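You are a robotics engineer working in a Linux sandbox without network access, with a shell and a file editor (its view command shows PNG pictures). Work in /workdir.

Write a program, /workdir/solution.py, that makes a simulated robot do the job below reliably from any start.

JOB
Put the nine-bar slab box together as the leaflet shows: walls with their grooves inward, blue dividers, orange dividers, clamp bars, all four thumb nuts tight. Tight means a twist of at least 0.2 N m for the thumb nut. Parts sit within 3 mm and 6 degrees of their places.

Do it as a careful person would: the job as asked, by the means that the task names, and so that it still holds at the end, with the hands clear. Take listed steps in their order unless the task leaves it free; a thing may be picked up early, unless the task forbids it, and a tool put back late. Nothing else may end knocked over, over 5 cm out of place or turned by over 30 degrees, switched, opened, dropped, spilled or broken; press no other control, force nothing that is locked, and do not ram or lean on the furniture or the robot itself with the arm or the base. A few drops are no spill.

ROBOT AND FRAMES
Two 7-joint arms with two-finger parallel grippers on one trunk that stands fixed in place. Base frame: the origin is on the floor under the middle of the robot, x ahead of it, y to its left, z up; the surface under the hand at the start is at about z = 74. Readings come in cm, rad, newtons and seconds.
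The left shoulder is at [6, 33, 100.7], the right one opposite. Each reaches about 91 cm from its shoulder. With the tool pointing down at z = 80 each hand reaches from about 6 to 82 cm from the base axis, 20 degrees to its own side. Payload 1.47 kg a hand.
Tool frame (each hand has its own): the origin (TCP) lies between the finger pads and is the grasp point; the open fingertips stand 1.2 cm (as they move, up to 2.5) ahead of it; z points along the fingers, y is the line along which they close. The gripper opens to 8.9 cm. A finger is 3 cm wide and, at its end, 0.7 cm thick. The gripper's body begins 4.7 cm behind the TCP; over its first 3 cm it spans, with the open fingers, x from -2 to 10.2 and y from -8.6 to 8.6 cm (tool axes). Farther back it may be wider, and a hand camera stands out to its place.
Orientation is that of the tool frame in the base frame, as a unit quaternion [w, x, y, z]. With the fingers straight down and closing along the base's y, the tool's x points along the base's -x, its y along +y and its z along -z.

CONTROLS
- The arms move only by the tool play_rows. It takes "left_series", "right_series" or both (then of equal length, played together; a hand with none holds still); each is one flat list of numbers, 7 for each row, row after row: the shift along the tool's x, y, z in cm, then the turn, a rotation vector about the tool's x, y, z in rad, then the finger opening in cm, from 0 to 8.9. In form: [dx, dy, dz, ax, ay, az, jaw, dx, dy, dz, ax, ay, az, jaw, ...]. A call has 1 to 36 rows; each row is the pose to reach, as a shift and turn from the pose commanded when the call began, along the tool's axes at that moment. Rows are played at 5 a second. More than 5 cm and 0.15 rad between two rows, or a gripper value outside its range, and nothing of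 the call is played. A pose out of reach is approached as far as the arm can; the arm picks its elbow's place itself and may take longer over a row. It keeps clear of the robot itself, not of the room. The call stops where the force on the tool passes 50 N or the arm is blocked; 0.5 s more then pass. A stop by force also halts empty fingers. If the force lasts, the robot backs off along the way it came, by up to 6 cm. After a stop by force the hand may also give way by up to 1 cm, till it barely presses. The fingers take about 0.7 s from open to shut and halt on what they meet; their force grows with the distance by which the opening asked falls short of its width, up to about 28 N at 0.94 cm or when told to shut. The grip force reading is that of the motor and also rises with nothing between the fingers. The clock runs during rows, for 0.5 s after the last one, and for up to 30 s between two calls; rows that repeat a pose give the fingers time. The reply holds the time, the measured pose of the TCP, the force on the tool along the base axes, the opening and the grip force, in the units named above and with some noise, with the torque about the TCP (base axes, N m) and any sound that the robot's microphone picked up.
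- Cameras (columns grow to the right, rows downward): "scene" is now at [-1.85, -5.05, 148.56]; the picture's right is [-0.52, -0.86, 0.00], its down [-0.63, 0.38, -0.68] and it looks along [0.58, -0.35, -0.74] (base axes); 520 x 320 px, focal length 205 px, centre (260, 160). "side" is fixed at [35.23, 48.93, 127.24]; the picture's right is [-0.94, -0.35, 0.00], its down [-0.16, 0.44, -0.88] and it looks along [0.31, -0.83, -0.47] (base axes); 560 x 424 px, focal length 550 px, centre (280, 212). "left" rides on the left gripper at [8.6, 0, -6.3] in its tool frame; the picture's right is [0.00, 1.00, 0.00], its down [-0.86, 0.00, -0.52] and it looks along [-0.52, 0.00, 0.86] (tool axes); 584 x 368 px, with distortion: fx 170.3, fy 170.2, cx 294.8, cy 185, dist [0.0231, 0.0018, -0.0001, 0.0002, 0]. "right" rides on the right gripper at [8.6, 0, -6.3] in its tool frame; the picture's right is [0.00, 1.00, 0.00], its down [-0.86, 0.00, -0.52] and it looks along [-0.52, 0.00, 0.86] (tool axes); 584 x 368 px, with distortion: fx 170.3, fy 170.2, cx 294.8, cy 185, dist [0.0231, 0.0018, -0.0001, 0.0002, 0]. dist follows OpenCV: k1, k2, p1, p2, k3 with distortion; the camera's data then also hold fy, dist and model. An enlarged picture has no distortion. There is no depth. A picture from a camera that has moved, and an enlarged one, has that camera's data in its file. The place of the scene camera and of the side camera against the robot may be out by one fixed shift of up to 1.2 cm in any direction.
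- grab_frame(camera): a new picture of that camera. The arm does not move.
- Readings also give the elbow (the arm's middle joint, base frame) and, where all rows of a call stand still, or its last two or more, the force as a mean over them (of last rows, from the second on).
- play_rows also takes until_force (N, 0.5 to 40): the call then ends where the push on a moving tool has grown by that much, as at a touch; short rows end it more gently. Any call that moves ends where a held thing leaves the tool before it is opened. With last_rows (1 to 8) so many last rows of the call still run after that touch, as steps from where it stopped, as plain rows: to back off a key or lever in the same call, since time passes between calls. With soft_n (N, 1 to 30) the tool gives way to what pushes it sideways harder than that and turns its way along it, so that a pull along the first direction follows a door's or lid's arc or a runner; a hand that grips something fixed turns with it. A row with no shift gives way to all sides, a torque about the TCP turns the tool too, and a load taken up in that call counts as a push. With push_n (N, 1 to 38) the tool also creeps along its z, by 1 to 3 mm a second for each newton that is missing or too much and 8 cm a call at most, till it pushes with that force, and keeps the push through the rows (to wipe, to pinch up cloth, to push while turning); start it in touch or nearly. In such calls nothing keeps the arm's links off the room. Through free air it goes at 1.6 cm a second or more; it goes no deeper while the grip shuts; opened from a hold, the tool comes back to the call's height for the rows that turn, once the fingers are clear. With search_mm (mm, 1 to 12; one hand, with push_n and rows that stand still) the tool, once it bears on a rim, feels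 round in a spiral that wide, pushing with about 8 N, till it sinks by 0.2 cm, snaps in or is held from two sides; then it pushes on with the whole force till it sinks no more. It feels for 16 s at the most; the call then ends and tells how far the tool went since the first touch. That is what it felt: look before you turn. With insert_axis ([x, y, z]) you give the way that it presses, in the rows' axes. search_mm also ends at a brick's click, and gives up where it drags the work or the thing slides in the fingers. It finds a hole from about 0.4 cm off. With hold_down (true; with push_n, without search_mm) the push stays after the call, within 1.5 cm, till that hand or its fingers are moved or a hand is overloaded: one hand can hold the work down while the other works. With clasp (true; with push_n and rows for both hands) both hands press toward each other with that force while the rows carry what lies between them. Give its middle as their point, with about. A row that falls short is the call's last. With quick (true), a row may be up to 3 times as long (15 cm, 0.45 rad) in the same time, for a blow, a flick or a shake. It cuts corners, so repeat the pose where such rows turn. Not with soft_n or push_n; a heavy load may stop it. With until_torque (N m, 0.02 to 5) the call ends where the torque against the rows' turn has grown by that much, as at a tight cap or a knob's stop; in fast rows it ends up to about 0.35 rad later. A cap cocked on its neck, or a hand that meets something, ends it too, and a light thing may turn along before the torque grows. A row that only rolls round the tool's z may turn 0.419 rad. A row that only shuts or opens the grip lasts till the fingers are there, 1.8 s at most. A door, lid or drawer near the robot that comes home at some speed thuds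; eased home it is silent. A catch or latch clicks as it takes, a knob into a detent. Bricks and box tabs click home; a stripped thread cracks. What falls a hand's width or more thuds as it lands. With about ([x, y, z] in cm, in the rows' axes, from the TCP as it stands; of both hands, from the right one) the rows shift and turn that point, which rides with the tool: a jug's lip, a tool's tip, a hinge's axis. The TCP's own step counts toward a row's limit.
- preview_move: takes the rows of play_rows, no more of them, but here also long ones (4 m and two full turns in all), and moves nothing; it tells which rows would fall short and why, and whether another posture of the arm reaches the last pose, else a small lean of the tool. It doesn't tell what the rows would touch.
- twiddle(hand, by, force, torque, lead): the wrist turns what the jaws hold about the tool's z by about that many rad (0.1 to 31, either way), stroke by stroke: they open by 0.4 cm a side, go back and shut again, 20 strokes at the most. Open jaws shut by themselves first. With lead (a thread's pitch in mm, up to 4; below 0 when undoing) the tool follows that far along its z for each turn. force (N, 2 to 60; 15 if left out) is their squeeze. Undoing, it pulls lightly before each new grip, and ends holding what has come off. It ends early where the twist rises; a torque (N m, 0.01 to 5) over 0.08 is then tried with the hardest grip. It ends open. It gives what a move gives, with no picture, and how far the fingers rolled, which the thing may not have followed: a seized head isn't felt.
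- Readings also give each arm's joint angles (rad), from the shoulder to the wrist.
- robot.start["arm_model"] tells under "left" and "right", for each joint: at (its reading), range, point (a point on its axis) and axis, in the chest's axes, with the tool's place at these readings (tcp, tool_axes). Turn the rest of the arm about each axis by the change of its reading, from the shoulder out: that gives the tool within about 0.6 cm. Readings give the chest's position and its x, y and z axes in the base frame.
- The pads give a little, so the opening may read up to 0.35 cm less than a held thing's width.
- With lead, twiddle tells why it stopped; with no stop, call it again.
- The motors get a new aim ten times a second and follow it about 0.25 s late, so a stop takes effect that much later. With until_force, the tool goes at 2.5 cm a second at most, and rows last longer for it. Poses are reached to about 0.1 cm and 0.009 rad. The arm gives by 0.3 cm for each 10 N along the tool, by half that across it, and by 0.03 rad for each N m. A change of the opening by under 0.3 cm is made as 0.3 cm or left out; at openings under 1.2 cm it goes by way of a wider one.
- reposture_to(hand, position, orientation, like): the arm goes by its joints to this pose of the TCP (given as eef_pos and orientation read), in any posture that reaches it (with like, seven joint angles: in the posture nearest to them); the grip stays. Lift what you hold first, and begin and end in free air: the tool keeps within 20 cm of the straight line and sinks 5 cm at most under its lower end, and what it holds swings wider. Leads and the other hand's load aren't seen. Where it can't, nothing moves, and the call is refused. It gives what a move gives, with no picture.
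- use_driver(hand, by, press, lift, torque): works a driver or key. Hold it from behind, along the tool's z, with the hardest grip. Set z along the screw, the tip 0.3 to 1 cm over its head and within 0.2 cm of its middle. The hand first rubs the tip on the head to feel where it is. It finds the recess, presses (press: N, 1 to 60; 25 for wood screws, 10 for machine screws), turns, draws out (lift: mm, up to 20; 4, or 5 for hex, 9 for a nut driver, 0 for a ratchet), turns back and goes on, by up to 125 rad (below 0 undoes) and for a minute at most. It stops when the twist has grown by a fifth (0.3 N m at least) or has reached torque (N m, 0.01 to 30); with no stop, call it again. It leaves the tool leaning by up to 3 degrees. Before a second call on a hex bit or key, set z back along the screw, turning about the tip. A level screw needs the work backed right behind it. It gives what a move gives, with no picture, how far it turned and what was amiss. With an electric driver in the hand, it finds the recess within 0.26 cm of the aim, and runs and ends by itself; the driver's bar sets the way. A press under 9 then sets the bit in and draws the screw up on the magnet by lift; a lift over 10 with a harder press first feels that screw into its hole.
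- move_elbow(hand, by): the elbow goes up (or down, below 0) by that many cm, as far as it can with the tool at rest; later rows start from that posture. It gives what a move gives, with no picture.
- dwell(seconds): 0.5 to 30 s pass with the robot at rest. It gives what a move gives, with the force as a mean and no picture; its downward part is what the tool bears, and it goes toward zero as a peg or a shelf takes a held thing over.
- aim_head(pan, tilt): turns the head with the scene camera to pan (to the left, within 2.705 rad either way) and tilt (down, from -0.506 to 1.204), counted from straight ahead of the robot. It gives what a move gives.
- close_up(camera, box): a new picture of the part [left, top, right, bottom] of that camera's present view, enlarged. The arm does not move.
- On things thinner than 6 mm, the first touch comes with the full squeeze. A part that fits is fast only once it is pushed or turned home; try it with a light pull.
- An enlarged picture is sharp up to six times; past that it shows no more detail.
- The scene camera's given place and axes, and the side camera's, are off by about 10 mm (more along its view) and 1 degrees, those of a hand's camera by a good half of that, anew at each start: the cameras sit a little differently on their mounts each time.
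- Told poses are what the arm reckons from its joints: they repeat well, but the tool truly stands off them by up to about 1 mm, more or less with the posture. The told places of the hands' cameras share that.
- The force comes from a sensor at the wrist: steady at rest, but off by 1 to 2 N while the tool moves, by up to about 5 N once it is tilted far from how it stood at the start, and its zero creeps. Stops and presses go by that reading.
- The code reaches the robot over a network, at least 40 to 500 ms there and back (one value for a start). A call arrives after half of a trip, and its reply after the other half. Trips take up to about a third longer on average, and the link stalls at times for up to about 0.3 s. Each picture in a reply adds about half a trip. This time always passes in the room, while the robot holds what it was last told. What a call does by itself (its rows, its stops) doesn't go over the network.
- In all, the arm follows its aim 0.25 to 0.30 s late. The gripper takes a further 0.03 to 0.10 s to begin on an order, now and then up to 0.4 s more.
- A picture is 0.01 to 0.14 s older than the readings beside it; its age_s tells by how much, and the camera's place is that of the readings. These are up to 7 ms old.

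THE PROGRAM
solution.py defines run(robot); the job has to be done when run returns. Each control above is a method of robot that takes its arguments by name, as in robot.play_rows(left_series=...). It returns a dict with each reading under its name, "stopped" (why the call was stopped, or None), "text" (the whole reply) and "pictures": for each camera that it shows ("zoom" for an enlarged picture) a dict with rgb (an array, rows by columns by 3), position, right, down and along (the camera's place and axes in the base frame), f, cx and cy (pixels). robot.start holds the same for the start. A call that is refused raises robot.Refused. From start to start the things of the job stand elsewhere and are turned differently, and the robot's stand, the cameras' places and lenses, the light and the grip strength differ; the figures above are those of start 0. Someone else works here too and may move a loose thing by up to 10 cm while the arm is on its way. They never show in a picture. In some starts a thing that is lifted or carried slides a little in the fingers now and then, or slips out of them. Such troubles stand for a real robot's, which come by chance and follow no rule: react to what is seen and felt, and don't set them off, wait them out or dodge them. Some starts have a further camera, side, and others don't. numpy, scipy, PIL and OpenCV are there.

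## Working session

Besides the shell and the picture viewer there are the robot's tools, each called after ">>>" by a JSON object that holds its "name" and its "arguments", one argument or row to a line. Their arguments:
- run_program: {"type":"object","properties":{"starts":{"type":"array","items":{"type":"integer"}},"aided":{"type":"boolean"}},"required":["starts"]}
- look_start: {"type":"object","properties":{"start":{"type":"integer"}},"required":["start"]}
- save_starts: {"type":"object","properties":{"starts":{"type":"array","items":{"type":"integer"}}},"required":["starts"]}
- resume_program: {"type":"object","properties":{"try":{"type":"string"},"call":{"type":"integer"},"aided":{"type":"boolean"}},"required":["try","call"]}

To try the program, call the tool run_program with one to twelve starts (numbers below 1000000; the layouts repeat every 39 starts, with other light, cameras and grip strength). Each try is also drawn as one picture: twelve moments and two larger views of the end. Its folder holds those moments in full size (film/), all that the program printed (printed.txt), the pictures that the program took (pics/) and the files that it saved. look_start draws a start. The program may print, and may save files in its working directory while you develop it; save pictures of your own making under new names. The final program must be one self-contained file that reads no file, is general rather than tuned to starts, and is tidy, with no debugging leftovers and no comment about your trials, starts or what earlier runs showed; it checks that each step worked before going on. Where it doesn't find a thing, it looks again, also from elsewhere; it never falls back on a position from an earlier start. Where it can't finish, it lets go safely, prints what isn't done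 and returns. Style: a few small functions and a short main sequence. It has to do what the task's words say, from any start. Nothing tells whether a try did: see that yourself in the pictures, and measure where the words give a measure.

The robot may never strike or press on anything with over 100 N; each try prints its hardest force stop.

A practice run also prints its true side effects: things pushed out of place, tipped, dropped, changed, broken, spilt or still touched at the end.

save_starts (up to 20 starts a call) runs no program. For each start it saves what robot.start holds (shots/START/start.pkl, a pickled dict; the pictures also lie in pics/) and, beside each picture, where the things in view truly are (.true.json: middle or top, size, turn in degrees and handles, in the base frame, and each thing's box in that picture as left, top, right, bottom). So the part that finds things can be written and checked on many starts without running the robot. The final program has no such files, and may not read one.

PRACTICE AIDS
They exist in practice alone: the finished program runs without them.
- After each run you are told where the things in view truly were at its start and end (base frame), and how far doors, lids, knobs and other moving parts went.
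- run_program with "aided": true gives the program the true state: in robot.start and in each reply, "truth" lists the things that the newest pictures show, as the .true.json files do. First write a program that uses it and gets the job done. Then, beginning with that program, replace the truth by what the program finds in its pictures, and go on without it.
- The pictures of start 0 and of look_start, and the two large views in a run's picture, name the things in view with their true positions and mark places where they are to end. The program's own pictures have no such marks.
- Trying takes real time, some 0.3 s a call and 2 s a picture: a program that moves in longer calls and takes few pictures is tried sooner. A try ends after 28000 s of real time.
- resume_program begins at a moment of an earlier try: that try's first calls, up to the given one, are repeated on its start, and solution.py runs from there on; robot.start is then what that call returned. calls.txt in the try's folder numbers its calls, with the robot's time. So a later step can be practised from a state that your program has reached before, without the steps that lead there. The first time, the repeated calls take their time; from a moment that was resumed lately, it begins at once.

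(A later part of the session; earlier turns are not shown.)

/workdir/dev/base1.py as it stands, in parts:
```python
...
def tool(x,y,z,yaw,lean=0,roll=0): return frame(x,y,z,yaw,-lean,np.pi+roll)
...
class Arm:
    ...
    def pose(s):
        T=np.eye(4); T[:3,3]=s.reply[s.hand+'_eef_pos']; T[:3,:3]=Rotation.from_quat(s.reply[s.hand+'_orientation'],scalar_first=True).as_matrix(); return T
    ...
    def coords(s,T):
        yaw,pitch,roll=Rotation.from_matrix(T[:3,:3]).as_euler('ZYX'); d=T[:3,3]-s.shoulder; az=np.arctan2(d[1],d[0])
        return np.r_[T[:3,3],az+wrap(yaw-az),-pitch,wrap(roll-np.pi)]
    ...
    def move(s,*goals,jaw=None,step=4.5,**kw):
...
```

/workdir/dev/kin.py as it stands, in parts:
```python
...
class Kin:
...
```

```bash
cd /workdir; for s in 0 2 3 4 5 6 8 9 10 11 12 25; do echo "--- $s $(stat -c %y runs/008_start$s/solution.py | cut -c12-19) $(stat -c %y runs/008_start$s/printed.txt | cut -c12-19)"; grep -n -E "^(== |SLID|MOVED|  to|LOST|  now)|heard|left the|held" runs/008_start$s/printed.txt | sed -E 's/ +/ /g; s/ a=.*gap/ gap/; s/ rt=[0-9]+//' | awk '/== /{last=$0; next} {if(last)print substr(last,1,50); last=""; print}' | grep -v -E "SLID \[ ?-?0\.[012]?[0-9]? +-?0\.[012]?[0-9]? +-?0\.[012]?[0-9]? *\]" | cut -c1-170 | awk '/== /{last=$0; next} {if(last)print last; last=""; print}' | head -12; done
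```

```text
--- 0 05:55:13 06:05:41
87:== carry short wall [68.9, -49.4, 77.1] -> [ 63
92: move t=146.8 p=[ 68.99 -49.36 87.15] gap=0.0 gf=20.5 stopped in row 5 (right hand): the held thing left the tool; the commanded pose is now the measured one
94:LOST
96: now ('short wall', [69.0, -49.4, 77.1], 180.0, 0)
--- 2 05:54:57 06:04:48
49:== carry long wall [68.9, -21.7, 77.1] -> [ 63.
57:SLID [-0.05 0.15 0.35]
118:== carry blue divider [68.9, -13.4, 77.1] -> [
126:SLID [0. 0.09 0.36]
169:== carry orange divider [68.9, -9.9, 77.1] -> 
177:SLID [ 0.2 -0.03 0.45]
--- 3 05:55:14 06:03:39
66:== carry long wall [68.9, -50.1, 77.1] -> [ 71.
74:SLID [ 0.09 -0.01 0.33]
--- 4 05:54:38 05:58:06
34:== carry clamp bar [53.1, -19.1, 74.5] -> [ 39.
39: move t=63.7 p=[ 53.07 -19.17 87.98] gap=0.0 gf=23.2 stopped in row 6 (right hand): the held thing left the tool; the commanded pose is now the measured one
41:LOST
43: now ('clamp bar', [52.9, -19.3, 74.5], -91.0, 0)
70:== carry thumb nut [58.2, -32.1, 74.6] -> [ 44.
79:LOST
80: move t=126.6 p=[ 46.59 -40.81 88.07] gap=4.0 gf=0.1 the right forearm leant on something, up to 60 N heard: thud stopped in row 2 (right hand): the arm was blocked (f
81: now ('thumb nut', [46.2, -42.0, 74.6], -161.0, 0)
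82:== carry thumb nut [46.2, -42.0, 74.6] -> [ 44.
88:LOST
89: move t=140.3 p=[ 46.75 -41.21 87.03] gap=4.16 gf=0.0 the right forearm leant on something, up to 64 N heard: thud stopped in row 2 (right hand): the arm was blocked (
90: now ('thumb nut', [43.3, -43.6, 74.6], 49.0, 180)
--- 5 05:54:38 05:57:03
33:== carry clamp bar [56.2, -26.4, 74.5] -> [ 44.
42:LOST
43: move t=52.0 p=[ 47.37 -32.36 89.35] gap=3.96 gf=0.1 the right forearm leant on something, up to 22 N heard: thud stopped in row 2 (right hand): the arm was blocked (f
44: now ('clamp bar', [47.1, -33.4, 74.5], -91.0, 0)
45:== carry clamp bar [47.1, -33.4, 74.5] -> [ 44.
53:LOST
54: move t=67.4 p=[ 46.59 -33.03 87.94] gap=3.96 gf=0.0 the right forearm leant on something, up to 48 N heard: thud stopped in row 2 (right hand): the arm was blocked (f
55: now ('clamp bar', [46.6, -33.0, 75.1], -110.0, 6)
56:== carry clamp bar [46.6, -33.0, 75.1] -> [ 44.
62:LOST
63: move t=77.6 p=[ 47.53 -32.72 86.77] gap=3.75 gf=0.1 the right forearm leant on something, up to 48 N heard: thud stopped in row 2 (right hand): the arm was blocked (f
64: now ('clamp bar', [41.2, -31.2, 74.5], -117.0, 180)
--- 6 05:54:57 05:56:55
48:== carry thumb nut [54.8, -40.0, 74.6] -> [ 43.
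57:LOST
58: move t=72.0 p=[ 46.38 -41.72 87.75] gap=3.95 gf=0.1 the right forearm leant on something, up to 58 N heard: thud stopped in row 2 (right hand): the arm was blocked (f
59: now ('thumb nut', [49.8, -44.9, 74.6], -145.0, 0)
60:== carry thumb nut [49.8, -44.9, 74.6] -> [ 43.
68:LOST
69: move t=84.0 p=[ 47.03 -42.47 88.14] gap=4.0 gf=0.1 the right forearm leant on something, up to 49 N heard: thud stopped in row 2 (right hand): the arm was blocked (fo
70: now ('thumb nut', [42.2, -47.0, 74.6], -65.0, 0)
71:== carry thumb nut [42.2, -47.0, 74.6] -> [ 43.
72: move t=85.2 p=[ 46.51 -42.94 87.97] gap=4.28 gf=0.1 the right forearm leant on something, up to 28 N heard: thud stopped in row 3 (right hand): the arm was blocked (f
77:LOST
79: now None
--- 8 05:54:37 06:04:29
118:== carry blue divider [68.9, -8.4, 77.1] -> [ 
122: move t=165.9 p=[68.86 -8.35 88.07] gap=0.0 gf=20.9 stopped in row 5 (right hand): the held thing left the tool; the commanded pose is now the measured one
124:LOST
126: now ('blue divider', [69.6, -8.4, 77.1], 0.0, 0)
135:SLID [ 0.05 -0.1 0.45]
161:== carry orange divider [68.9, -61.9, 77.1] ->
168:LOST
170: now ('orange divider', [69.9, -65.8, 75.5], 171.0, 103)
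174:== carry orange divider [68.9, -4.9, 77.1] -> 
184:SLID [-0.1 -0.15 0.85]
209:== carry clamp bar [47.1, -34.0, 74.5] -> [ 55
216:LOST
--- 9 05:55:14 06:04:28
245:== carry thumb nut [41.5, -46.2, 74.6] -> [ 55
251:LOST
253: now None
--- 10 05:54:57 06:04:10
71:== carry short wall [68.9, -49.4, 77.1] -> [ 63
75: move t=108.2 p=[ 68.97 -49.42 88.2 ] gap=0.0 gf=17.2 heard: thud stopped in row 5 (right hand): the held thing left the tool; the commanded pose is now the measured o
77:LOST
79: now ('short wall', [67.8, -49.4, 77.1], -180.0, 0)
126:== carry blue divider [68.9, -53.4, 77.1] -> [
134:SLID [0.1 0.09 0.64]
158:== carry orange divider [68.9, 0.1, 77.1] -> [
162: move t=233.7 p=[68.82 0.15 86.94] gap=0.0 gf=19.6 stopped in row 5 (right hand): the held thing left the tool; the commanded pose is now the measured one
164:LOST
166: now ('orange divider', [68.9, 0.1, 77.1], 0.0, 0)
227:== carry thumb nut [48.1, -19.0, 74.6] -> [ 72
231: move t=338.0 p=[ 48.1 -19.07 81.51] gap=0.0 gf=19.5 stopped in row 3 (right hand): the held thing left the tool; the commanded pose is now the measured one
--- 11 05:55:14 05:56:19
33:== carry clamp bar [58.0, -27.6, 74.5] -> [ 42.
42:LOST
43: move t=56.9 p=[ 45.3 -30.72 88. ] gap=3.96 gf=0.0 the right forearm leant on something, up to 55 N heard: thud stopped in row 2 (right hand): the arm was blocked (for
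44: now None
--- 12 05:54:57 06:03:54
--- 25 05:54:38 06:05:50
195:== carry clamp bar [46.1, -46.1, 74.5] -> [ 72
203:SLID [0.08 0.07 0.43]
```

```bash
cd /workdir; ls; ls dev runs; cat dev/base1.py
```

```text
dev
pics
runs
shots
solution.py
start0
dev:
__pycache__
base1.py
kin.py
lib0.py
mont.py
pic.py
short.py
truths.py

runs:
003_start0
004_start0
005_start0
006_start0
007_start0
008_start0
008_start10
008_start11
008_start12
008_start2
008_start25
008_start3
008_start4
008_start5
008_start6
008_start8
008_start9
import numpy as np, pickle, time, sys, json
from scipy.spatial.transform import Rotation
np.set_printoptions(precision=2,suppress=True,linewidth=200)
def wrap(a): return (a+np.pi)%(2*np.pi)-np.pi
def frame(x=0,y=0,z=0,yaw=0,pitch=0,roll=0):
    T=np.eye(4); T[:3,:3]=Rotation.from_euler('ZYX',[yaw,pitch,roll]).as_matrix(); T[:3,3]=x,y,z; return T
def tool(x,y,z,yaw,lean=0,roll=0): return frame(x,y,z,yaw,-lean,np.pi+roll)
inv=np.linalg.inv
T0=time.time()
class Arm:
    def __init__(s,robot,hand):
        s.robot,s.hand=robot,hand; s.reply=robot.start
        s.shoulder=np.array([6,33 if hand=='left' else -33,100.7]); s.aim=s.pose; s.jaw=8.9
    @property
    def pose(s):
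        T=np.eye(4); T[:3,3]=s.reply[s.hand+'_eef_pos']; T[:3,:3]=Rotation.from_quat(s.reply[s.hand+'_orientation'],scalar_first=True).as_matrix(); return T
    @property
    def gap(s): return s.reply[s.hand+'_finger_gap']
    def coords(s,T):
        yaw,pitch,roll=Rotation.from_matrix(T[:3,:3]).as_euler('ZYX'); d=T[:3,3]-s.shoulder; az=np.arctan2(d[1],d[0])
        return np.r_[T[:3,3],az+wrap(yaw-az),-pitch,wrap(roll-np.pi)]
    def stretch(s,T):
        d=T[:3,3]-24.7*T[:3,2]-s.shoulder; a=d@T[:3,2]
        return np.hypot(np.linalg.norm(d-a*T[:3,2])-7.6,a)
    def log(s,tag):
        l=s.reply; h=s.hand; v=s.coords(s.pose)
        extra=[x for x in l['text'].split('\n') if not x.startswith(('left_','right_','chest','head','clock','right joints','left joints','stops so','hardest'))]
        print(f"  {tag} t={l['clock']} rt={time.time()-T0:.0f} p={v[:3]} a={np.degrees(v[3:]).round(1)} e={v[:3]-s.aim[:3,3]} F={l[h+'_ft_force']} T={l[h+'_ft_torque']} gap={l[h+'_finger_gap']} gf={l[h+'_finger_force']}",*extra,flush=True)
    def play(s,rows,**kw):
        s.reply=s.robot.play_rows(**{s.hand+'_series':[float(v) for r in rows for v in r]},**kw); return s.reply['stopped']
    def move(s,*goals,jaw=None,step=4.5,**kw):
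        if jaw is not None: s.jaw=jaw
        path=[s.coords(s.aim)]
        for g in goals:
            a,b=path[-1],s.coords(g)
            n=int(max(np.linalg.norm((b-a)[:3])/step,np.linalg.norm((b-a)[3:])/0.14))+1
            path+=list(np.linspace(a,b,n+1)[1:])
        path=[tool(*c) for c in path[1:]]
        for i in range(0,len(path),21):
            part=path[i:i+21]; rel=[inv(s.aim)@T for T in part]
            stop=s.play([[*T[:3,3],*Rotation.from_matrix(T[:3,:3]).as_rotvec(),s.jaw] for T in rel],**kw)
            if stop or 'out of reach' in s.reply['text']:
                if stop and "row's line" in stop:
                    d=part[-1][:3,3]-s.aim[:3,3]; d/=np.linalg.norm(d); s.aim=s.aim.copy(); s.aim[:3,3]+=d*(d@(s.pose-s.aim)[:3,3])
                else: s.aim=s.pose
                s.log('move'); return stop or 'reach'
            s.aim=part[-1]
        s.log('move')
    def grip(s,jaw):
        s.jaw=jaw; s.play([[0]*6+[jaw]]); s.log('grip'); return s.gap
    def elbow(s):
        d=s.pose[:2,3]-s.shoulder[:2]; e=np.array(s.reply[s.hand+'_elbow'][:2])-s.shoulder[:2]
        off=(d[0]*e[1]-d[1]*e[0])/np.linalg.norm(d)
        if abs(off)>7: s.reply=s.robot.move_elbow(hand=s.hand,by=10); s.aim=s.pose; s.log(f'elbow {off:.1f}')
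def up(T,z): T=T.copy(); T[2,3]=z; return T
def run(robot):
    R=Arm(robot,'right'); L=Arm(robot,'left'); rec=[]; rad=np.radians
    def snap(tag,box=None):
        r=robot.grab_frame(camera='right') if box is None else robot.close_up(camera='right',box=box)
        p=list(r['pictures'].values())[0]
        rec.append(dict(tag=tag,tool=R.pose.tolist(),truth=r['truth'],position=list(map(float,p['position'])),gap=R.gap)); json.dump(rec,open('rec.json','w'))
        return r['truth']
    def near(T,name,p):
        c=[t for t in T if t['name']==name]
        return min(c,key=lambda t:np.linalg.norm(np.array(t['centre'][:len(p)])-p)) if c else None
    def say(tag,t): print(tag,t and (t['name'],t['centre'],t['yaw'],t['tilt']),flush=True)
    L.move(tool(35,50,108,rad(120)),jaw=0) if L.pose[1,3]>33 else L.move(tool(35,50,108,rad(-90)),jaw=0)
    R.move(tool(58,-33,104,rad(-90)),jaw=0); R.reply=robot.move_elbow(hand='right',by=10); R.aim=R.pose
    things=[]
    for x,y,psi in ((45,-45,-90),(66,-45,-90),(66,-22,-90),(45,-15,90),(66,-12,90),(66,-35,90)):
        R.move(tool(x,y,102,rad(psi))); R.elbow()
        for t in snap('survey'):
            if not any(o['name']==t['name'] and np.linalg.norm(np.subtract(o['centre'],t['centre']))<1 for o in things): things.append(t); say('seen',t)
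    base=near(things,'slab box base',[70,-28]); bx,by=base['centre'][:2]
    for psi in (135,45,-45,-135):
        R.move(tool(bx-5,by,92,rad(psi))); snap('calib')
    goal=np.array([63.5,by])
    done=[]
    def fetch(t,psi0=None):
        name=t['name']
        for k in range(3):
            x,y,z=t['centre']
            if t['tilt']>20 and not (t['tilt']>160 and name in('thumb nut','clamp bar')): say('FALLEN',t); return None
            psi=rad(t['yaw']) if name!='thumb nut' else (np.arctan2(y+33,x-6) if np.hypot(x-6,y+33)>69 else rad(90))
            if abs(psi)>rad(90): psi=wrap(psi+np.pi)
            zz=z+{'thumb nut':2.05,'clamp bar':2.15}.get(name,1.7); op={'thumb nut':4.2,'clamp bar':3.8,'long wall':2.8,'short wall':2.8}.get(name,2.0)
            lean=0
            while R.stretch(tool(x,y,88,psi,lean))>63.3 and lean<0.6: lean+=0.02
            if lean>0.05 and name=='thumb nut': say('FAR',t); return None
            G=tool(x,y,zz,psi,lean)
            R.move(up(R.aim,88),up(G,88),up(G,zz+6),jaw=op); R.elbow()
            t2=near(snap('pre '+name),name,t['centre'])
            if t2 is None or np.linalg.norm(np.subtract(t2['centre'],t['centre']))>0.3:
                say('MOVED',t); R.move(up(G,100)@frame(-8)); t=near([u for u in snap('again') if u['centre'][2]<77.4],name,t['centre']); say('  to',t); continue
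            R.move(G,step=1,until_force=8); snap('at '+name); R.grip(0); snap('held '+name)
            stop=R.move(up(G,88),step=2)
            t2=near(snap('lifted '+name),name,R.pose[:3,3]); say('lifted',t2)
            if R.gap<0.15 or stop:
                print('LOST'); R.move(up(G,96)@frame(-8),jaw=op); t=near(snap('lost'),name,t['centre']); say('  now',t); continue
            return t,psi,lean,zz-z
    def carry(t,x,y,z,psi,depth,op,after=None):
        name=t['name']
        for k in range(3):
            print('== carry',name,t['centre'],'->',np.array([x,y,z]))
            f=fetch(t)
            if f is None: return False
            t,psi0,lean,dz=f
            G=tool(x,y,z+dz,psi,lean)
            stop=R.move(up(G,88),up(G,z+dz+depth+0.8)); R.elbow()
            h=near(snap('hover '+name),name,R.pose[:3,3]); say('hover',h)
            if stop or R.gap<0.15:
                print('LOST'); p=R.pose[:3,3]; R.move(up(R.aim,96),jaw=op); t=near(snap('lost'),name,p); say('  now',t); continue
            snap('hoverzoom '+name,[149,20,441,204] if name!='thumb nut' else [222,108,368,200])
            e=np.array([x,y,z+depth+.8])-h['centre']+R.pose[:3,3]-R.aim[:3,3]
            if np.linalg.norm(e)>0.2: print('SLID',e); G[:3,3]+=e; R.move(up(G,G[2,3]+depth+.8))
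            R.move(up(G,G[2,3]-0.15),step=0.5,until_force=8)
            t=near(snap('down '+name),name,R.pose[:3,3]); say('down',t)
            if t['centre'][2]>z+0.3 or t['tilt']>3: print('JAM')
            if after: after(G)
            R.grip(op); R.move(up(R.aim,88)); t=near(snap('after '+name),name,R.pose[:2,3]); say('after',t); return t
    loose=[t for t in things if t['name'] in('clamp bar','thumb nut')]
    def pts(t):
        n=11.7 if t['name']=='clamp bar' else 0; a=rad(t['yaw']); return np.array(t['centre'][:2])+np.linspace(-n,n,13)[:,None]*[np.cos(a),np.sin(a)]
    for i,t in enumerate(loose):
        P=pts(t)
        if np.any((P[:,0]>goal[0]-9.6-4)&(P[:,0]<bx)&(abs(P[:,1]-by)<15)):
            O=np.vstack([pts(o) for o in loose if o is not t]); best=None
            for x in range(31,48):
                for y in range(-62,-4):
                    Q=pts(dict(t,centre=[x,y],yaw=90)); d=np.linalg.norm(Q[:,None]-O,axis=2).min()
                    c=np.hypot(x-t['centre'][0],y-t['centre'][1])+20*max(0,6-d)
                    if best is None or c<best[0]: best=(c,x,y)
            a=wrap(rad(t['yaw'])*2)/2
            loose[i]=carry(t,best[1],best[2],t['centre'][2],rad(90)*(1 if a>0 or t['name']=='thumb nut' else -1),0.5,4) or t
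    def B():
        nonlocal base
        R.move(up(R.aim,90),tool(base['centre'][0]-4,base['centre'][1],92,R.coords(R.aim)[3]))
        base=near(snap('base'),'slab box base',[70,-28]); say('base',base); return frame(*base['centre'][:2],0,rad(base['yaw']%180))
    def drag(G):
        R.move(tool(goal[0]-7.8,goal[1],G[2,3],rad(90)),step=0.7)
    for name,sy,u,v,a,op in (('long wall',1,0,7.8,0,2.6),('long wall',-1,0,-7.8,0,2.6),('short wall',-1,-9.9,0,-90,2.6),('short wall',1,9.9,0,-90,2.6),
                         ('blue divider',1,0,2.45,0,1.6),('blue divider',-1,0,-2.45,0,1.6),('orange divider',-1,-3.15,0,-90,1.6),('orange divider',1,3.15,0,-90,1.6)):
        T=B()@frame(u,v,0,rad(a))
        carry(near(things,name,[69,by+25*sy]),T[0,3],T[1,3],77.7 if 'wall' in name else 77.65,np.arctan2(T[1,0],T[0,0]),5,op,drag if (name,sy)==('long wall',1) else None)
    for t,v in zip([t for t in loose if t['name']=='clamp bar'],(-8.5,8.5)):
        T=B()@frame(0,v); carry(t,T[0,3],T[1,3],80.7,np.arctan2(T[1,0],T[0,0]),2,3.6)
    for t,(u,v) in zip([t for t in loose if t['name']=='thumb nut'],((10.6,-8.5),(-10.6,-8.5),(10.6,8.5),(-10.6,8.5))):
        T=B()@frame(u,v); carry(t,T[0,3],T[1,3],82.4,rad(90),0.4,3.8,lambda G:R.move(R.aim@frame(yaw=1.5)))
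    B()
    for t in snap('end'): say('end',t)
```

```bash
cd /workdir; cat dev/kin.py dev/pic.py dev/truths.py dev/mont.py
```

```text
import numpy as np, pickle
from scipy.spatial.transform import Rotation as Rot
def rotm(axis, a):
    x,y,z=axis; c,s=np.cos(a),np.sin(a); C=1-c
    return np.array([[c+x*x*C,x*y*C-z*s,x*z*C+y*s],[y*x*C+z*s,c+y*y*C,y*z*C-x*s],[z*x*C-y*s,z*y*C+x*s,c+z*z*C]])
class Kin:
    def __init__(s,start,hand):
        m=start['arm_model'][hand]
        C=np.array(start['chest axes']).T; c=np.array(start['chest position'])
        s.at=np.array(m['at']); s.range=np.array(m['range'])
        s.pt=np.array(m['point'])@C.T+c; s.ax=np.array(m['axis'])@C.T; s.ax/=np.linalg.norm(s.ax,axis=1)[:,None]
        s.tcp=C@np.array(m['tcp'])+c; s.R=C@np.array(m['tool_axes']).T
    def fk(s,q):
        R=np.eye(3); t=np.zeros(3); P=[];A=[]
        for p,a,d in zip(s.pt,s.ax,q-s.at):
            P.append(R@p+t); A.append(R@a)
            r=rotm(a,d); t=t+R@(p-r@p); R=R@r
        return R@s.tcp+t,R@s.R,np.array(P),np.array(A)
    def ik(s,p,R,q,n=60):
        q=q.copy()
        for i in range(n):
            p0,R0,P,A=s.fk(q)
            e=np.r_[p-p0,30*Rot.from_matrix(R@R0.T).as_rotvec()]
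            if np.linalg.norm(e)<0.02: return q,True
            J=np.vstack([np.cross(A,p0-P).T,30*A.T])
            dq=J.T@np.linalg.solve(J@J.T+2*np.eye(6),e)
            dq*=min(1,0.3/np.abs(dq).max())
            q=np.clip(q+dq,s.range[:,0],s.range[:,1])
        return q,False
if __name__=='__main__':
    for st in range(0,40):
        d=pickle.load(open(f'/workdir/shots/{st}/start.pkl','rb'))
        print(st,d['left_joint angles'],d['left_orientation'],d['right_joint angles'],d['right_orientation'], d['pictures']['right']['f'],d['pictures']['right']['cx'],d['pictures']['right']['dist'][:2],d['pictures']['right']['rgb'].shape)
    k=Kin(d,'right')
    p,R,P,A=k.fk(np.zeros(7)); np.set_printoptions(precision=2,suppress=True); print(p,R,P,A)
    k=Kin(d,'left')
    p,R,P,A=k.fk(np.zeros(7)); np.set_printoptions(precision=2,suppress=True); print(p,R,P,A)
import json, cv2, numpy as np
def load(f):
    d=json.load(open(f[:-4]+'.json')); d['rgb']=cv2.imread(f)[:,:,::-1].copy(); return d
def proj(d,P):
    c=(P-np.array(d['position']))@np.array([d['right'],d['down'],d['along']]).T
    x,y=c[...,0]/c[...,2],c[...,1]/c[...,2]
    if 'dist' in d:
        k1,k2,p1,p2,k3=d['dist']; r=x*x+y*y; k=1+r*(k1+r*(k2+r*k3))
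        x,y=x*k+2*p1*x*y+p2*(r+2*x*x),y*k+p1*(r+2*y*y)+2*p2*x*y
    return np.stack([d['f']*x+d['cx'],d.get('fy',d['f'])*y+d['cy']],-1)
def ortho(d,c,half,res):
    g=np.arange(-half,half,res)
    X,Y=np.meshgrid(c[0]-g,c[1]-g,indexing='ij')
    uv=proj(d,np.stack([X,Y,X*0+c[2]],-1)).astype(np.float32)
    return cv2.remap(d['rgb'],uv[...,0],uv[...,1],cv2.INTER_CUBIC)
import json,glob,pickle
def load(s):
    out=[]
    for f in sorted(glob.glob(f'/workdir/shots/{s}/pics/*.true.json')):
        for t in json.load(open(f))['things']:
            if not any(o['name']==t['name'] and o['centre']==t['centre'] for o in out): out.append(t)
    return out
if __name__=='__main__':
  for s in range(40):
    T=load(s)
    d=pickle.load(open(f'/workdir/shots/{s}/start.pkl','rb'))
    print('==',s,list(d['pictures']),d['left_eef_pos'],d['right_eef_pos'],d['head pan, tilt'],d['chest position'])
    names=sorted(set(t['name'] for t in T))
    print('  ',' | '.join(n.replace('divider','d').replace('slab box ','')+' '+' '.join(f"({t['centre'][0]:.0f},{t['centre'][1]:.0f},{t.get('yaw'):.0f})" for t in T if t['name']==n) for n in names))
import sys, cv2, numpy as np
def mont(files, out, cols=2, scale=1.0):
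    ims=[cv2.imread(f) if isinstance(f,str) else f for f in files]
    h=max(i.shape[0] for i in ims); w=max(i.shape[1] for i in ims)
    rows=(len(ims)+cols-1)//cols
    M=np.zeros((rows*h,cols*w,3),np.uint8)
    for k,i in enumerate(ims):
        M[(k//cols)*h:(k//cols)*h+i.shape[0],(k%cols)*w:(k%cols)*w+i.shape[1]]=i
    if scale!=1: M=cv2.resize(M,None,fx=scale,fy=scale,interpolation=cv2.INTER_CUBIC if scale>1 else cv2.INTER_AREA)
    cv2.imwrite(out,M)
if __name__=='__main__':
    mont(sys.argv[4:],sys.argv[1],int(sys.argv[2]),float(sys.argv[3]))
```

View /workdir/start0/pics/000_scene.png

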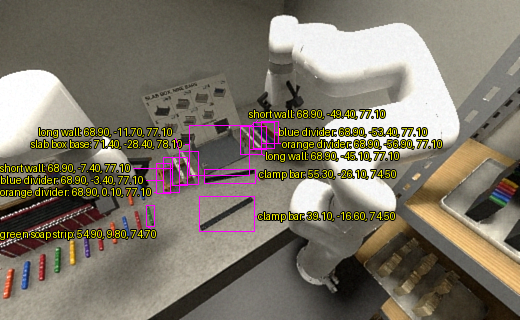

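```bash
cd /workdir; python3 dev/kin.py | cut -c1-260; ls runs/008_start0 ; ls runs/008_start0/pics | head -10; ls runs/008_start0/pics | wc -l; cat runs/008_start0/pics/001_right.json
```

```text
0 [0.698, -0.201, -0.017, 1.92, -0.002, 1.426, -2.461] [-0.001, 0.0, 1.0, 0.0] [-1.073, -0.19, 0.703, 1.901, 0.126, 1.389, 2.74] [0.0, 0.0, 1.0, 0.0] 170.3 294.8 [0.0231 0.0018] (368, 584, 3)
1 [-1.014, -0.311, 0.503, 2.026, 0.15, 1.391, 2.581] [0.0, 0.0, 1.0, 0.0] [-1.169, -0.258, 0.719, 1.916, 0.175, 1.424, 2.651] [0.001, 0.0, 1.0, 0.002] 170.3 294.8 [0.0231 0.0018] (368, 584, 3)
2 [0.562, 0.271, 0.232, 1.616, -0.065, 1.264, -2.335] [0.0, 0.0, 1.0, 0.0] [-0.993, -0.675, 0.354, 2.41, 0.223, 1.379, 2.386] [0.0, -0.001, 1.0, 0.0] 170.3 294.8 [0.0231 0.0018] (368, 584, 3)
3 [0.255, 0.311, 0.429, 1.414, -0.129, 1.447, -2.461] [0.0, 0.0, 1.0, 0.0] [-1.279, -0.325, 0.901, 2.149, 0.271, 1.21, 2.639] [0.001, 0.0, 1.0, 0.0] 170.3 294.8 [0.0231 0.0018] (368, 584, 3)
4 [-1.265, -0.391, 0.766, 2.056, 0.274, 1.382, 2.55] [0.001, 0.0, 1.0, 0.0] [-1.056, -0.202, 0.744, 1.988, 0.14, 1.304, 2.78] [0.001, -0.001, 1.0, -0.001] 170.3 294.8 [0.0231 0.0018] (368, 584, 3)
5 [0.541, 0.182, 0.188, 1.564, -0.035, 1.4, -2.409] [0.0, -0.001, 1.0, 0.0] [-1.339, -0.408, 0.85, 2.162, 0.318, 1.272, 2.513] [0.0, 0.0, 1.0, 0.0] 170.3 294.8 [0.0231 0.0018] (368, 584, 3)
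6 [0.552, 0.168, 0.166, 1.539, -0.028, 1.436, -2.424] [0.001, 0.0, 1.0, 0.0] [-1.182, -0.312, 0.733, 1.881, 0.204, 1.494, 2.651] [0.0, -0.002, 1.0, -0.002] 170.3 294.8 [0.0231 0.0018] (368, 584, 3)
7 [0.548, 0.159, 0.162, 1.564, -0.026, 1.421, -2.429] [0.0, 0.0, 1.0, 0.0] [-1.178, -0.398, 0.632, 2.142, 0.237, 1.335, 2.499] [0.0, 0.0, 1.0, 0.0] 170.3 294.8 [0.0231 0.0018] (368, 584, 3)
8 [0.461, 0.112, 0.211, 1.539, -0.024, 1.492, -2.468] [0.001, 0.0, 1.0, 0.0] [-1.192, -0.403, 0.644, 2.194, 0.248, 1.285, 2.482] [0.0, 0.0, 1.0, 0.0] 170.3 294.8 [0.0231 0.0018] (368, 584, 3)
9 [0.438, 0.175, 0.293, 1.642, -0.051, 1.332, -2.402] [-0.001, 0.0, 1.0, 0.0] [-1.19, -0.394, 0.773, 2.086, 0.276, 1.353, 2.623] [0.0, 0.0, 1.0, -0.002] 170.3 294.8 [0.0231 0.0018] (368, 584, 3)
10 [0.417, 0.098, 0.248, 1.765, -0.024, 1.283, -2.471] [0.0, 0.0, 1.0, 0.0] [-1.22, -0.506, 0.857, 2.208, 0.389, 1.304, 2.602] [0.0, 0.0, 1.0, 0.0] 170.3 294.8 [0.0231 0.0018] (368, 584, 3)
11 [-1.354, -0.41, 0.798, 1.941, 0.29, 1.499, 2.52] [0.0, 0.0, 1.0, 0.0] [-1.154, -0.38, 0.623, 2.08, 0.223, 1.379, 2.536] [0.001, 0.001, 1.0, 0.0] 170.3 294.8 [0.0231 0.0018] (368, 584, 3)
12 [0.648, -0.131, 0.073, 1.852, 0.009, 1.419, -2.423] [0.001, 0.001, 1.0, 0.0] [-1.29, -0.426, 0.717, 2.037, 0.278, 1.44, 2.482] [0.0, -0.002, 1.0, 0.0] 170.3 294.8 [0.0231 0.0018] (368, 584, 3)
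13 [0.443, 0.12, 0.241, 1.557, -0.03, 1.466, -2.456] [0.0, 0.0, 1.0, 0.0] [-1.272, -0.469, 0.716, 1.993, 0.304, 1.517, 2.512] [0.0, 0.0, 1.0, 0.001] 170.3 294.8 [0.0231 0.0018] (368, 584, 3)
14 [-1.241, -0.384, 0.747, 2.082, 0.264, 1.354, 2.555] [0.0, -0.001, 1.0, 0.0] [-1.349, -0.377, 0.916, 2.084, 0.307, 1.306, 2.592] [0.0, 0.0, 1.0, 0.0] 170.3 294.8 [0.0231 0.0018] (368, 584, 3)
15 [0.372, 0.272, 0.337, 1.625, -0.093, 1.26, -2.417] [0.0, 0.0, 1.0, 0.0] [-1.127, -0.726, 0.677, 2.157, 0.429, 1.59, 2.559] [-0.001, -0.003, 1.0, 0.0] 170.3 294.8 [0.0231 0.0018] (368, 584, 3)
16 [0.504, 0.176, 0.218, 1.478, -0.038, 1.491, -2.417] [0.001, -0.001, 1.0, 0.0] [-1.213, -0.267, 0.087, 2.086, 0.023, 1.323, 2.005] [0.0, 0.0, 1.0, 0.0] 170.3 294.8 [0.0231 0.0018] (368, 584, 3)
17 [0.75, 0.033, 0.08, 1.772, -0.002, 1.339, -2.311] [0.0, 0.0, 1.0, 0.0] [-1.189, -0.41, 0.55, 1.993, 0.211, 1.506, 2.452] [0.0, 0.0, 1.0, 0.0] 170.3 294.8 [0.0231 0.0018] (368, 584, 3)
18 [-1.265, -0.398, 0.77, 2.051, 0.276, 1.391, 2.555] [0.0, 0.0, 1.0, 0.0] [-0.981, -0.681, 0.646, 2.136, 0.387, 1.58, 2.695] [0.0, 0.001, 1.0, 0.0] 170.3 294.8 [0.0231 0.0018] (368, 584, 3)
19 [0.129, 0.115, 0.421, 1.583, -0.047, 1.454, -2.59] [0.0, 0.0, 1.0, 0.0] [-1.018, -0.565, 0.66, 2.239, 0.34, 1.379, 2.634] [-0.001, -0.001, 1.0, 0.0] 170.3 294.8 [0.0231 0.0018] (368, 584, 3)
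20 [0.436, 0.12, 0.25, 1.716, -0.031, 1.311, -2.45] [0.0, 0.0, 1.0, 0.0] [-1.051, -0.745, 0.506, 2.166, 0.337, 1.651, 2.506] [0.0, 0.0, 1.0, 0.001] 170.3 294.8 [0.0231 0.0018] (368, 584, 3)
21 [0.066, 0.279, 0.487, 1.55, -0.133, 1.346, -2.571] [0.001, -0.002, 1.0, 0.0] [-1.037, -0.279, 0.778, 2.044, 0.201, 1.304, 2.81] [0.001, 0.0, 1.0, -0.001] 170.3 294.8 [0.0231 0.0018] (368, 584, 3)
22 [-1.265, -0.363, 0.763, 2.199, 0.264, 1.222, 2.515] [0.0, 0.0, 1.0, 0.0] [-1.117, -0.62, 0.695, 2.234, 0.386, 1.422, 2.56] [-0.001, 0.0, 1.0, 0.0] 170.3 294.8 [0.0231 0.0018] (368, 584, 3)
23 [0.572, -0.106, 0.161, 1.855, 0.017, 1.393, -2.416] [0.0, 0.001, 1.0, 0.0] [-1.1, -0.227, 0.756, 2.115, 0.166, 1.197, 2.723] [0.0, 0.0, 1.0, 0.0] 170.3 294.8 [0.0231 0.0018] (368, 584, 3)
24 [0.571, -0.124, 0.15, 1.902, 0.019, 1.361, -2.426] [0.0, 0.0, 1.0, 0.0] [-1.122, -0.635, 0.489, 2.121, 0.283, 1.597, 2.433] [0.0, 0.0, 1.0, 0.0] 170.3 294.8 [0.0231 0.0018] (368, 584, 3)
25 [0.747, 0.023, 0.077, 1.777, -0.002, 1.342, -2.316] [0.0, -0.001, 1.0, 0.0] [-1.222, -0.401, 0.74, 1.963, 0.269, 1.484, 2.595] [0.001, 0.0, 1.0, 0.0] 170.3 294.8 [0.0231 0.0018] (368, 584, 3)
26 [0.435, 0.113, 0.244, 1.733, -0.028, 1.295, -2.456] [0.001, -0.001, 1.0, -0.001] [-1.381, -0.414, 0.901, 2.098, 0.332, 1.325, 2.534] [-0.001, 0.0, 1.0, 0.0] 170.3 294.8 [0.0231 0.0018] (368, 584, 3)
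27 [0.571, -0.15, 0.133, 1.969, 0.023, 1.321, -2.445] [-0.001, -0.001, 1.0, -0.001] [-1.531, -0.283, 0.356, 2.138, 0.101, 1.269, 1.923] [0.0, 0.0, 1.0, 0.0] 170.3 294.8 [0.0231 0.0018] (368, 584, 3)
28 [0.487, 0.03, 0.122, 1.85, -0.003, 1.262, -2.531] [0.0, -0.001, 1.0, 0.0] [-1.237, -0.538, 0.777, 2.22, 0.374, 1.337, 2.515] [0.001, -0.001, 1.0, -0.003] 170.3 294.8 [0.0231 0.0018] (368, 584, 3)
29 [0.529, 0.152, 0.178, 1.632, -0.026, 1.361, -2.431] [-0.001, -0.001, 1.0, 0.0] [-1.089, -0.634, 0.496, 2.117, 0.284, 1.597, 2.47] [0.0, -0.001, 1.0, 0.0] 170.3 294.8 [0.0231 0.0018] (368, 584, 3)
30 [0.464, 0.101, 0.183, 1.895, -0.019, 1.148, -2.485] [0.0, -0.001, 1.0, 0.0] [-1.272, -0.499, 0.737, 2.086, 0.33, 1.447, 2.498] [0.0, -0.002, 1.0, 0.001] 170.3 294.8 [0.0231 0.0018] (368, 584, 3)
31 [0.438, 0.147, 0.265, 1.508, -0.038, 1.494, -2.436] [0.0, -0.001, 1.0, 0.0] [-1.066, -0.646, 0.501, 2.121, 0.293, 1.604, 2.498] [0.0, -0.001, 1.0, -0.001] 170.3 294.8 [0.0231 0.0018] (368, 584, 3)
32 [0.648, -0.106, 0.086, 1.812, 0.009, 1.435, -2.41] [0.0, 0.0, 1.0, 0.0] [-1.358, -0.403, 0.887, 2.121, 0.321, 1.299, 2.539] [0.0, 0.0, 1.0, 0.0] 170.3 294.8 [0.0231 0.0018] (368, 584, 3)
33 [0.586, -0.157, 0.113, 1.951, 0.017, 1.346, -2.447] [0.0, 0.0, 1.0, 0.0] [-1.079, -0.264, -0.033, 1.976, -0.009, 1.428, 2.032] [0.0, -0.001, 1.0, 0.0] 170.3 294.8 [0.0231 0.0018] (368, 584, 3)
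34 [0.571, -0.133, 0.143, 1.894, 0.019, 1.379, -2.433] [0.0, 0.0, 1.0, 0.0] [-1.051, -0.616, 0.599, 2.218, 0.333, 1.459, 2.56] [0.0, 0.0, 1.0, 0.0] 170.3 294.8 [0.0231 0.0018] (368, 584, 3)
35 [0.105, 0.335, 0.562, 1.426, -0.178, 1.431, -2.475] [0.0, -0.001, 1.0, 0.0] [-1.333, -0.375, 0.899, 2.115, 0.304, 1.281, 2.581] [0.0, 0.0, 1.0, 0.0] 170.3 294.8 [0.0231 0.0018] (368, 584, 3)
36 [-1.096, -0.337, 0.67, 2.178, 0.216, 1.237, 2.615] [0.0, 0.0, 1.0, 0.001] [-1.3, -0.538, 0.691, 2.005, 0.333, 1.567, 2.457] [0.0, -0.001, 1.0, 0.001] 170.3 294.8 [0.0231 0.0018] (368, 584, 3)
37 [-1.349, -0.415, 0.857, 2.178, 0.332, 1.262, 2.505] [0.001, -0.003, 1.0, -0.003] [-1.323, -0.368, 0.895, 2.128, 0.298, 1.265, 2.587] [-0.001, 0.0, 1.0, 0.0] 170.3 294.8 [0.0231 0.0018] (368, 584, 3)
38 [0.456, 0.201, 0.298, 1.506, -0.059, 1.443, -2.386] [0.001, 0.0, 1.0, 0.0] [-1.292, -0.529, 0.934, 2.187, 0.433, 1.316, 2.594] [0.0, -0.001, 1.0, 0.0] 170.3 294.8 [0.0231 0.0018] (368, 584, 3)
39 [0.571, -0.115, 0.148, 1.792, 0.017, 1.461, -2.424] [0.001, -0.001, 1.0, -0.001] [-1.321, -0.347, 0.925, 2.1, 0.288, 1.269, 2.627] [0.0, -0.001, 1.0, 0.0] 170.3 294.8 [0.0231 0.0018] (368, 584, 3)
[ -4.08 -33.01 188.93] [[-1.  0.  0.]
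 [-0. -1. -0.]
 [ 0. -0.  1.]] [[  6.01 -33.   100.7 ]
 [  6.01 -33.   100.7 ]
 [  6.01 -33.   130.01]
 [ 11.27 -33.   130.  ]
 [  3.52 -33.01 164.24]
 [  3.52 -33.01 164.24]
 [ -4.08 -33.   173.95]] [[ 0.  0.  1.]
 [-0.  1.  0.]
 [ 0. -0.  1.]
 [-0.  1.  0.]
 [ 0. -0.  1.]
 [-0.  1.  0.]
 [ 0. -0.  1.]]
[ -4.13  33.   188.92] [[-1.  0. -0.]
 [-0. -1.  0.]
 [-0.  0.  1.]] [[  5.99  33.   100.7 ]
 [  5.99  33.   100.7 ]
 [  5.98  33.   130.  ]
 [ 11.23  33.   130.  ]
 [  3.48  33.   164.25]
 [  3.48  33.   164.25]
 [ -4.13  33.   173.94]] [[ 0.  0. -1.]
 [-0.  1.  0.]
 [ 0.  0. -1.]
 [-0.  1. -0.]
 [ 0. -0. -1.]
 [-0.  1.  0.]
 [ 0. -0. -1.]]
calls.txt
film
film.png
pics
printed.txt
rec.json
solution.py
000_left.json
000_left.png
000_right.json
000_right.png
000_scene.json
000_scene.png
000_side.json
000_side.png
006_right.json
006_right.png
294cat: runs/008_start0/pics/001_right.json: No such file or directory
```

```bash
cd /workdir; cat > solution.py <<'EOF'
import sys; sys.path.insert(0,'/workdir/dev')
import numpy as np, pickle
import base1
from base1 import Arm, tool, up, frame, Rotation
from kin import Kin
def run(robot):
    rec=[]
    def log(s,tag):
        rec.append((tag,s.hand,s.aim.copy(),list(s.reply[s.hand+'_joint angles']),list(s.reply[s.hand+'_elbow']),s.reply['stopped'],s.reply['clock'],s.reply['text'])); pickle.dump(rec,open('rec.pkl','wb'))
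    Arm.log=log
    R=Arm(robot,'right'); L=Arm(robot,'left'); rad=np.radians
    K=Kin(robot.start,'right')
    L.move(tool(35,50,108,rad(120)),jaw=0) if L.pose[1,3]>33 else L.move(tool(35,50,108,rad(-90)),jaw=0)
    def repost(T):
        c=R.coords(T); d=c[:3]-R.shoulder; az=np.arctan2(d[1],d[0])
        like=[az,0.4,0,1.6,0,1.14,az-c[3]]
        R.reply=robot.reposture_to(hand='right',position=T[:3,3].tolist(),orientation=Rotation.from_matrix(T[:3,:3]).as_quat(scalar_first=True).tolist(),like=[float(v) for v in like]); R.aim=T; R.log('repost')
    def go(x,y,z,psi):
        a=R.coords(R.aim); b=np.array([x,y,z,rad(psi),0,0])
        n=int(max(np.linalg.norm((b-a)[:3])/8,abs(b-a)[3]/0.27))+1
        for c in np.linspace(a,b,n+1)[1:]:
            R.move(tool(*c))
            if R.reply['right_elbow'][1]<-48: return True
    R.log('start')
    go(58,-33,104,-90)
    for tour in ([(58,-33,92,0),(58,-33,92,90),(58,-33,92,-90),(58,-33,92,0)],[(58,-33,92,0),(68,-10,92,0),(68,-50,92,0),(58,-33,92,0),(40,-33,92,0),(58,-33,92,0)],[(58,-33,92,-90),(40,-20,92,-90),(40,-45,92,-90),(58,-33,92,-90),(68,-10,92,0),(58,-33,92,-90),(68,-50,92,0),(58,-33,92,-90)]):
        repost(tool(58,-33,98,0))
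        for p in tour:
            if go(*p): break
    r=robot.preview_move(right_series=[10,0,0,0,0,0.5,0]); open('prev.txt','w').write(repr(r))
EOF
```

```text
(no output)
```

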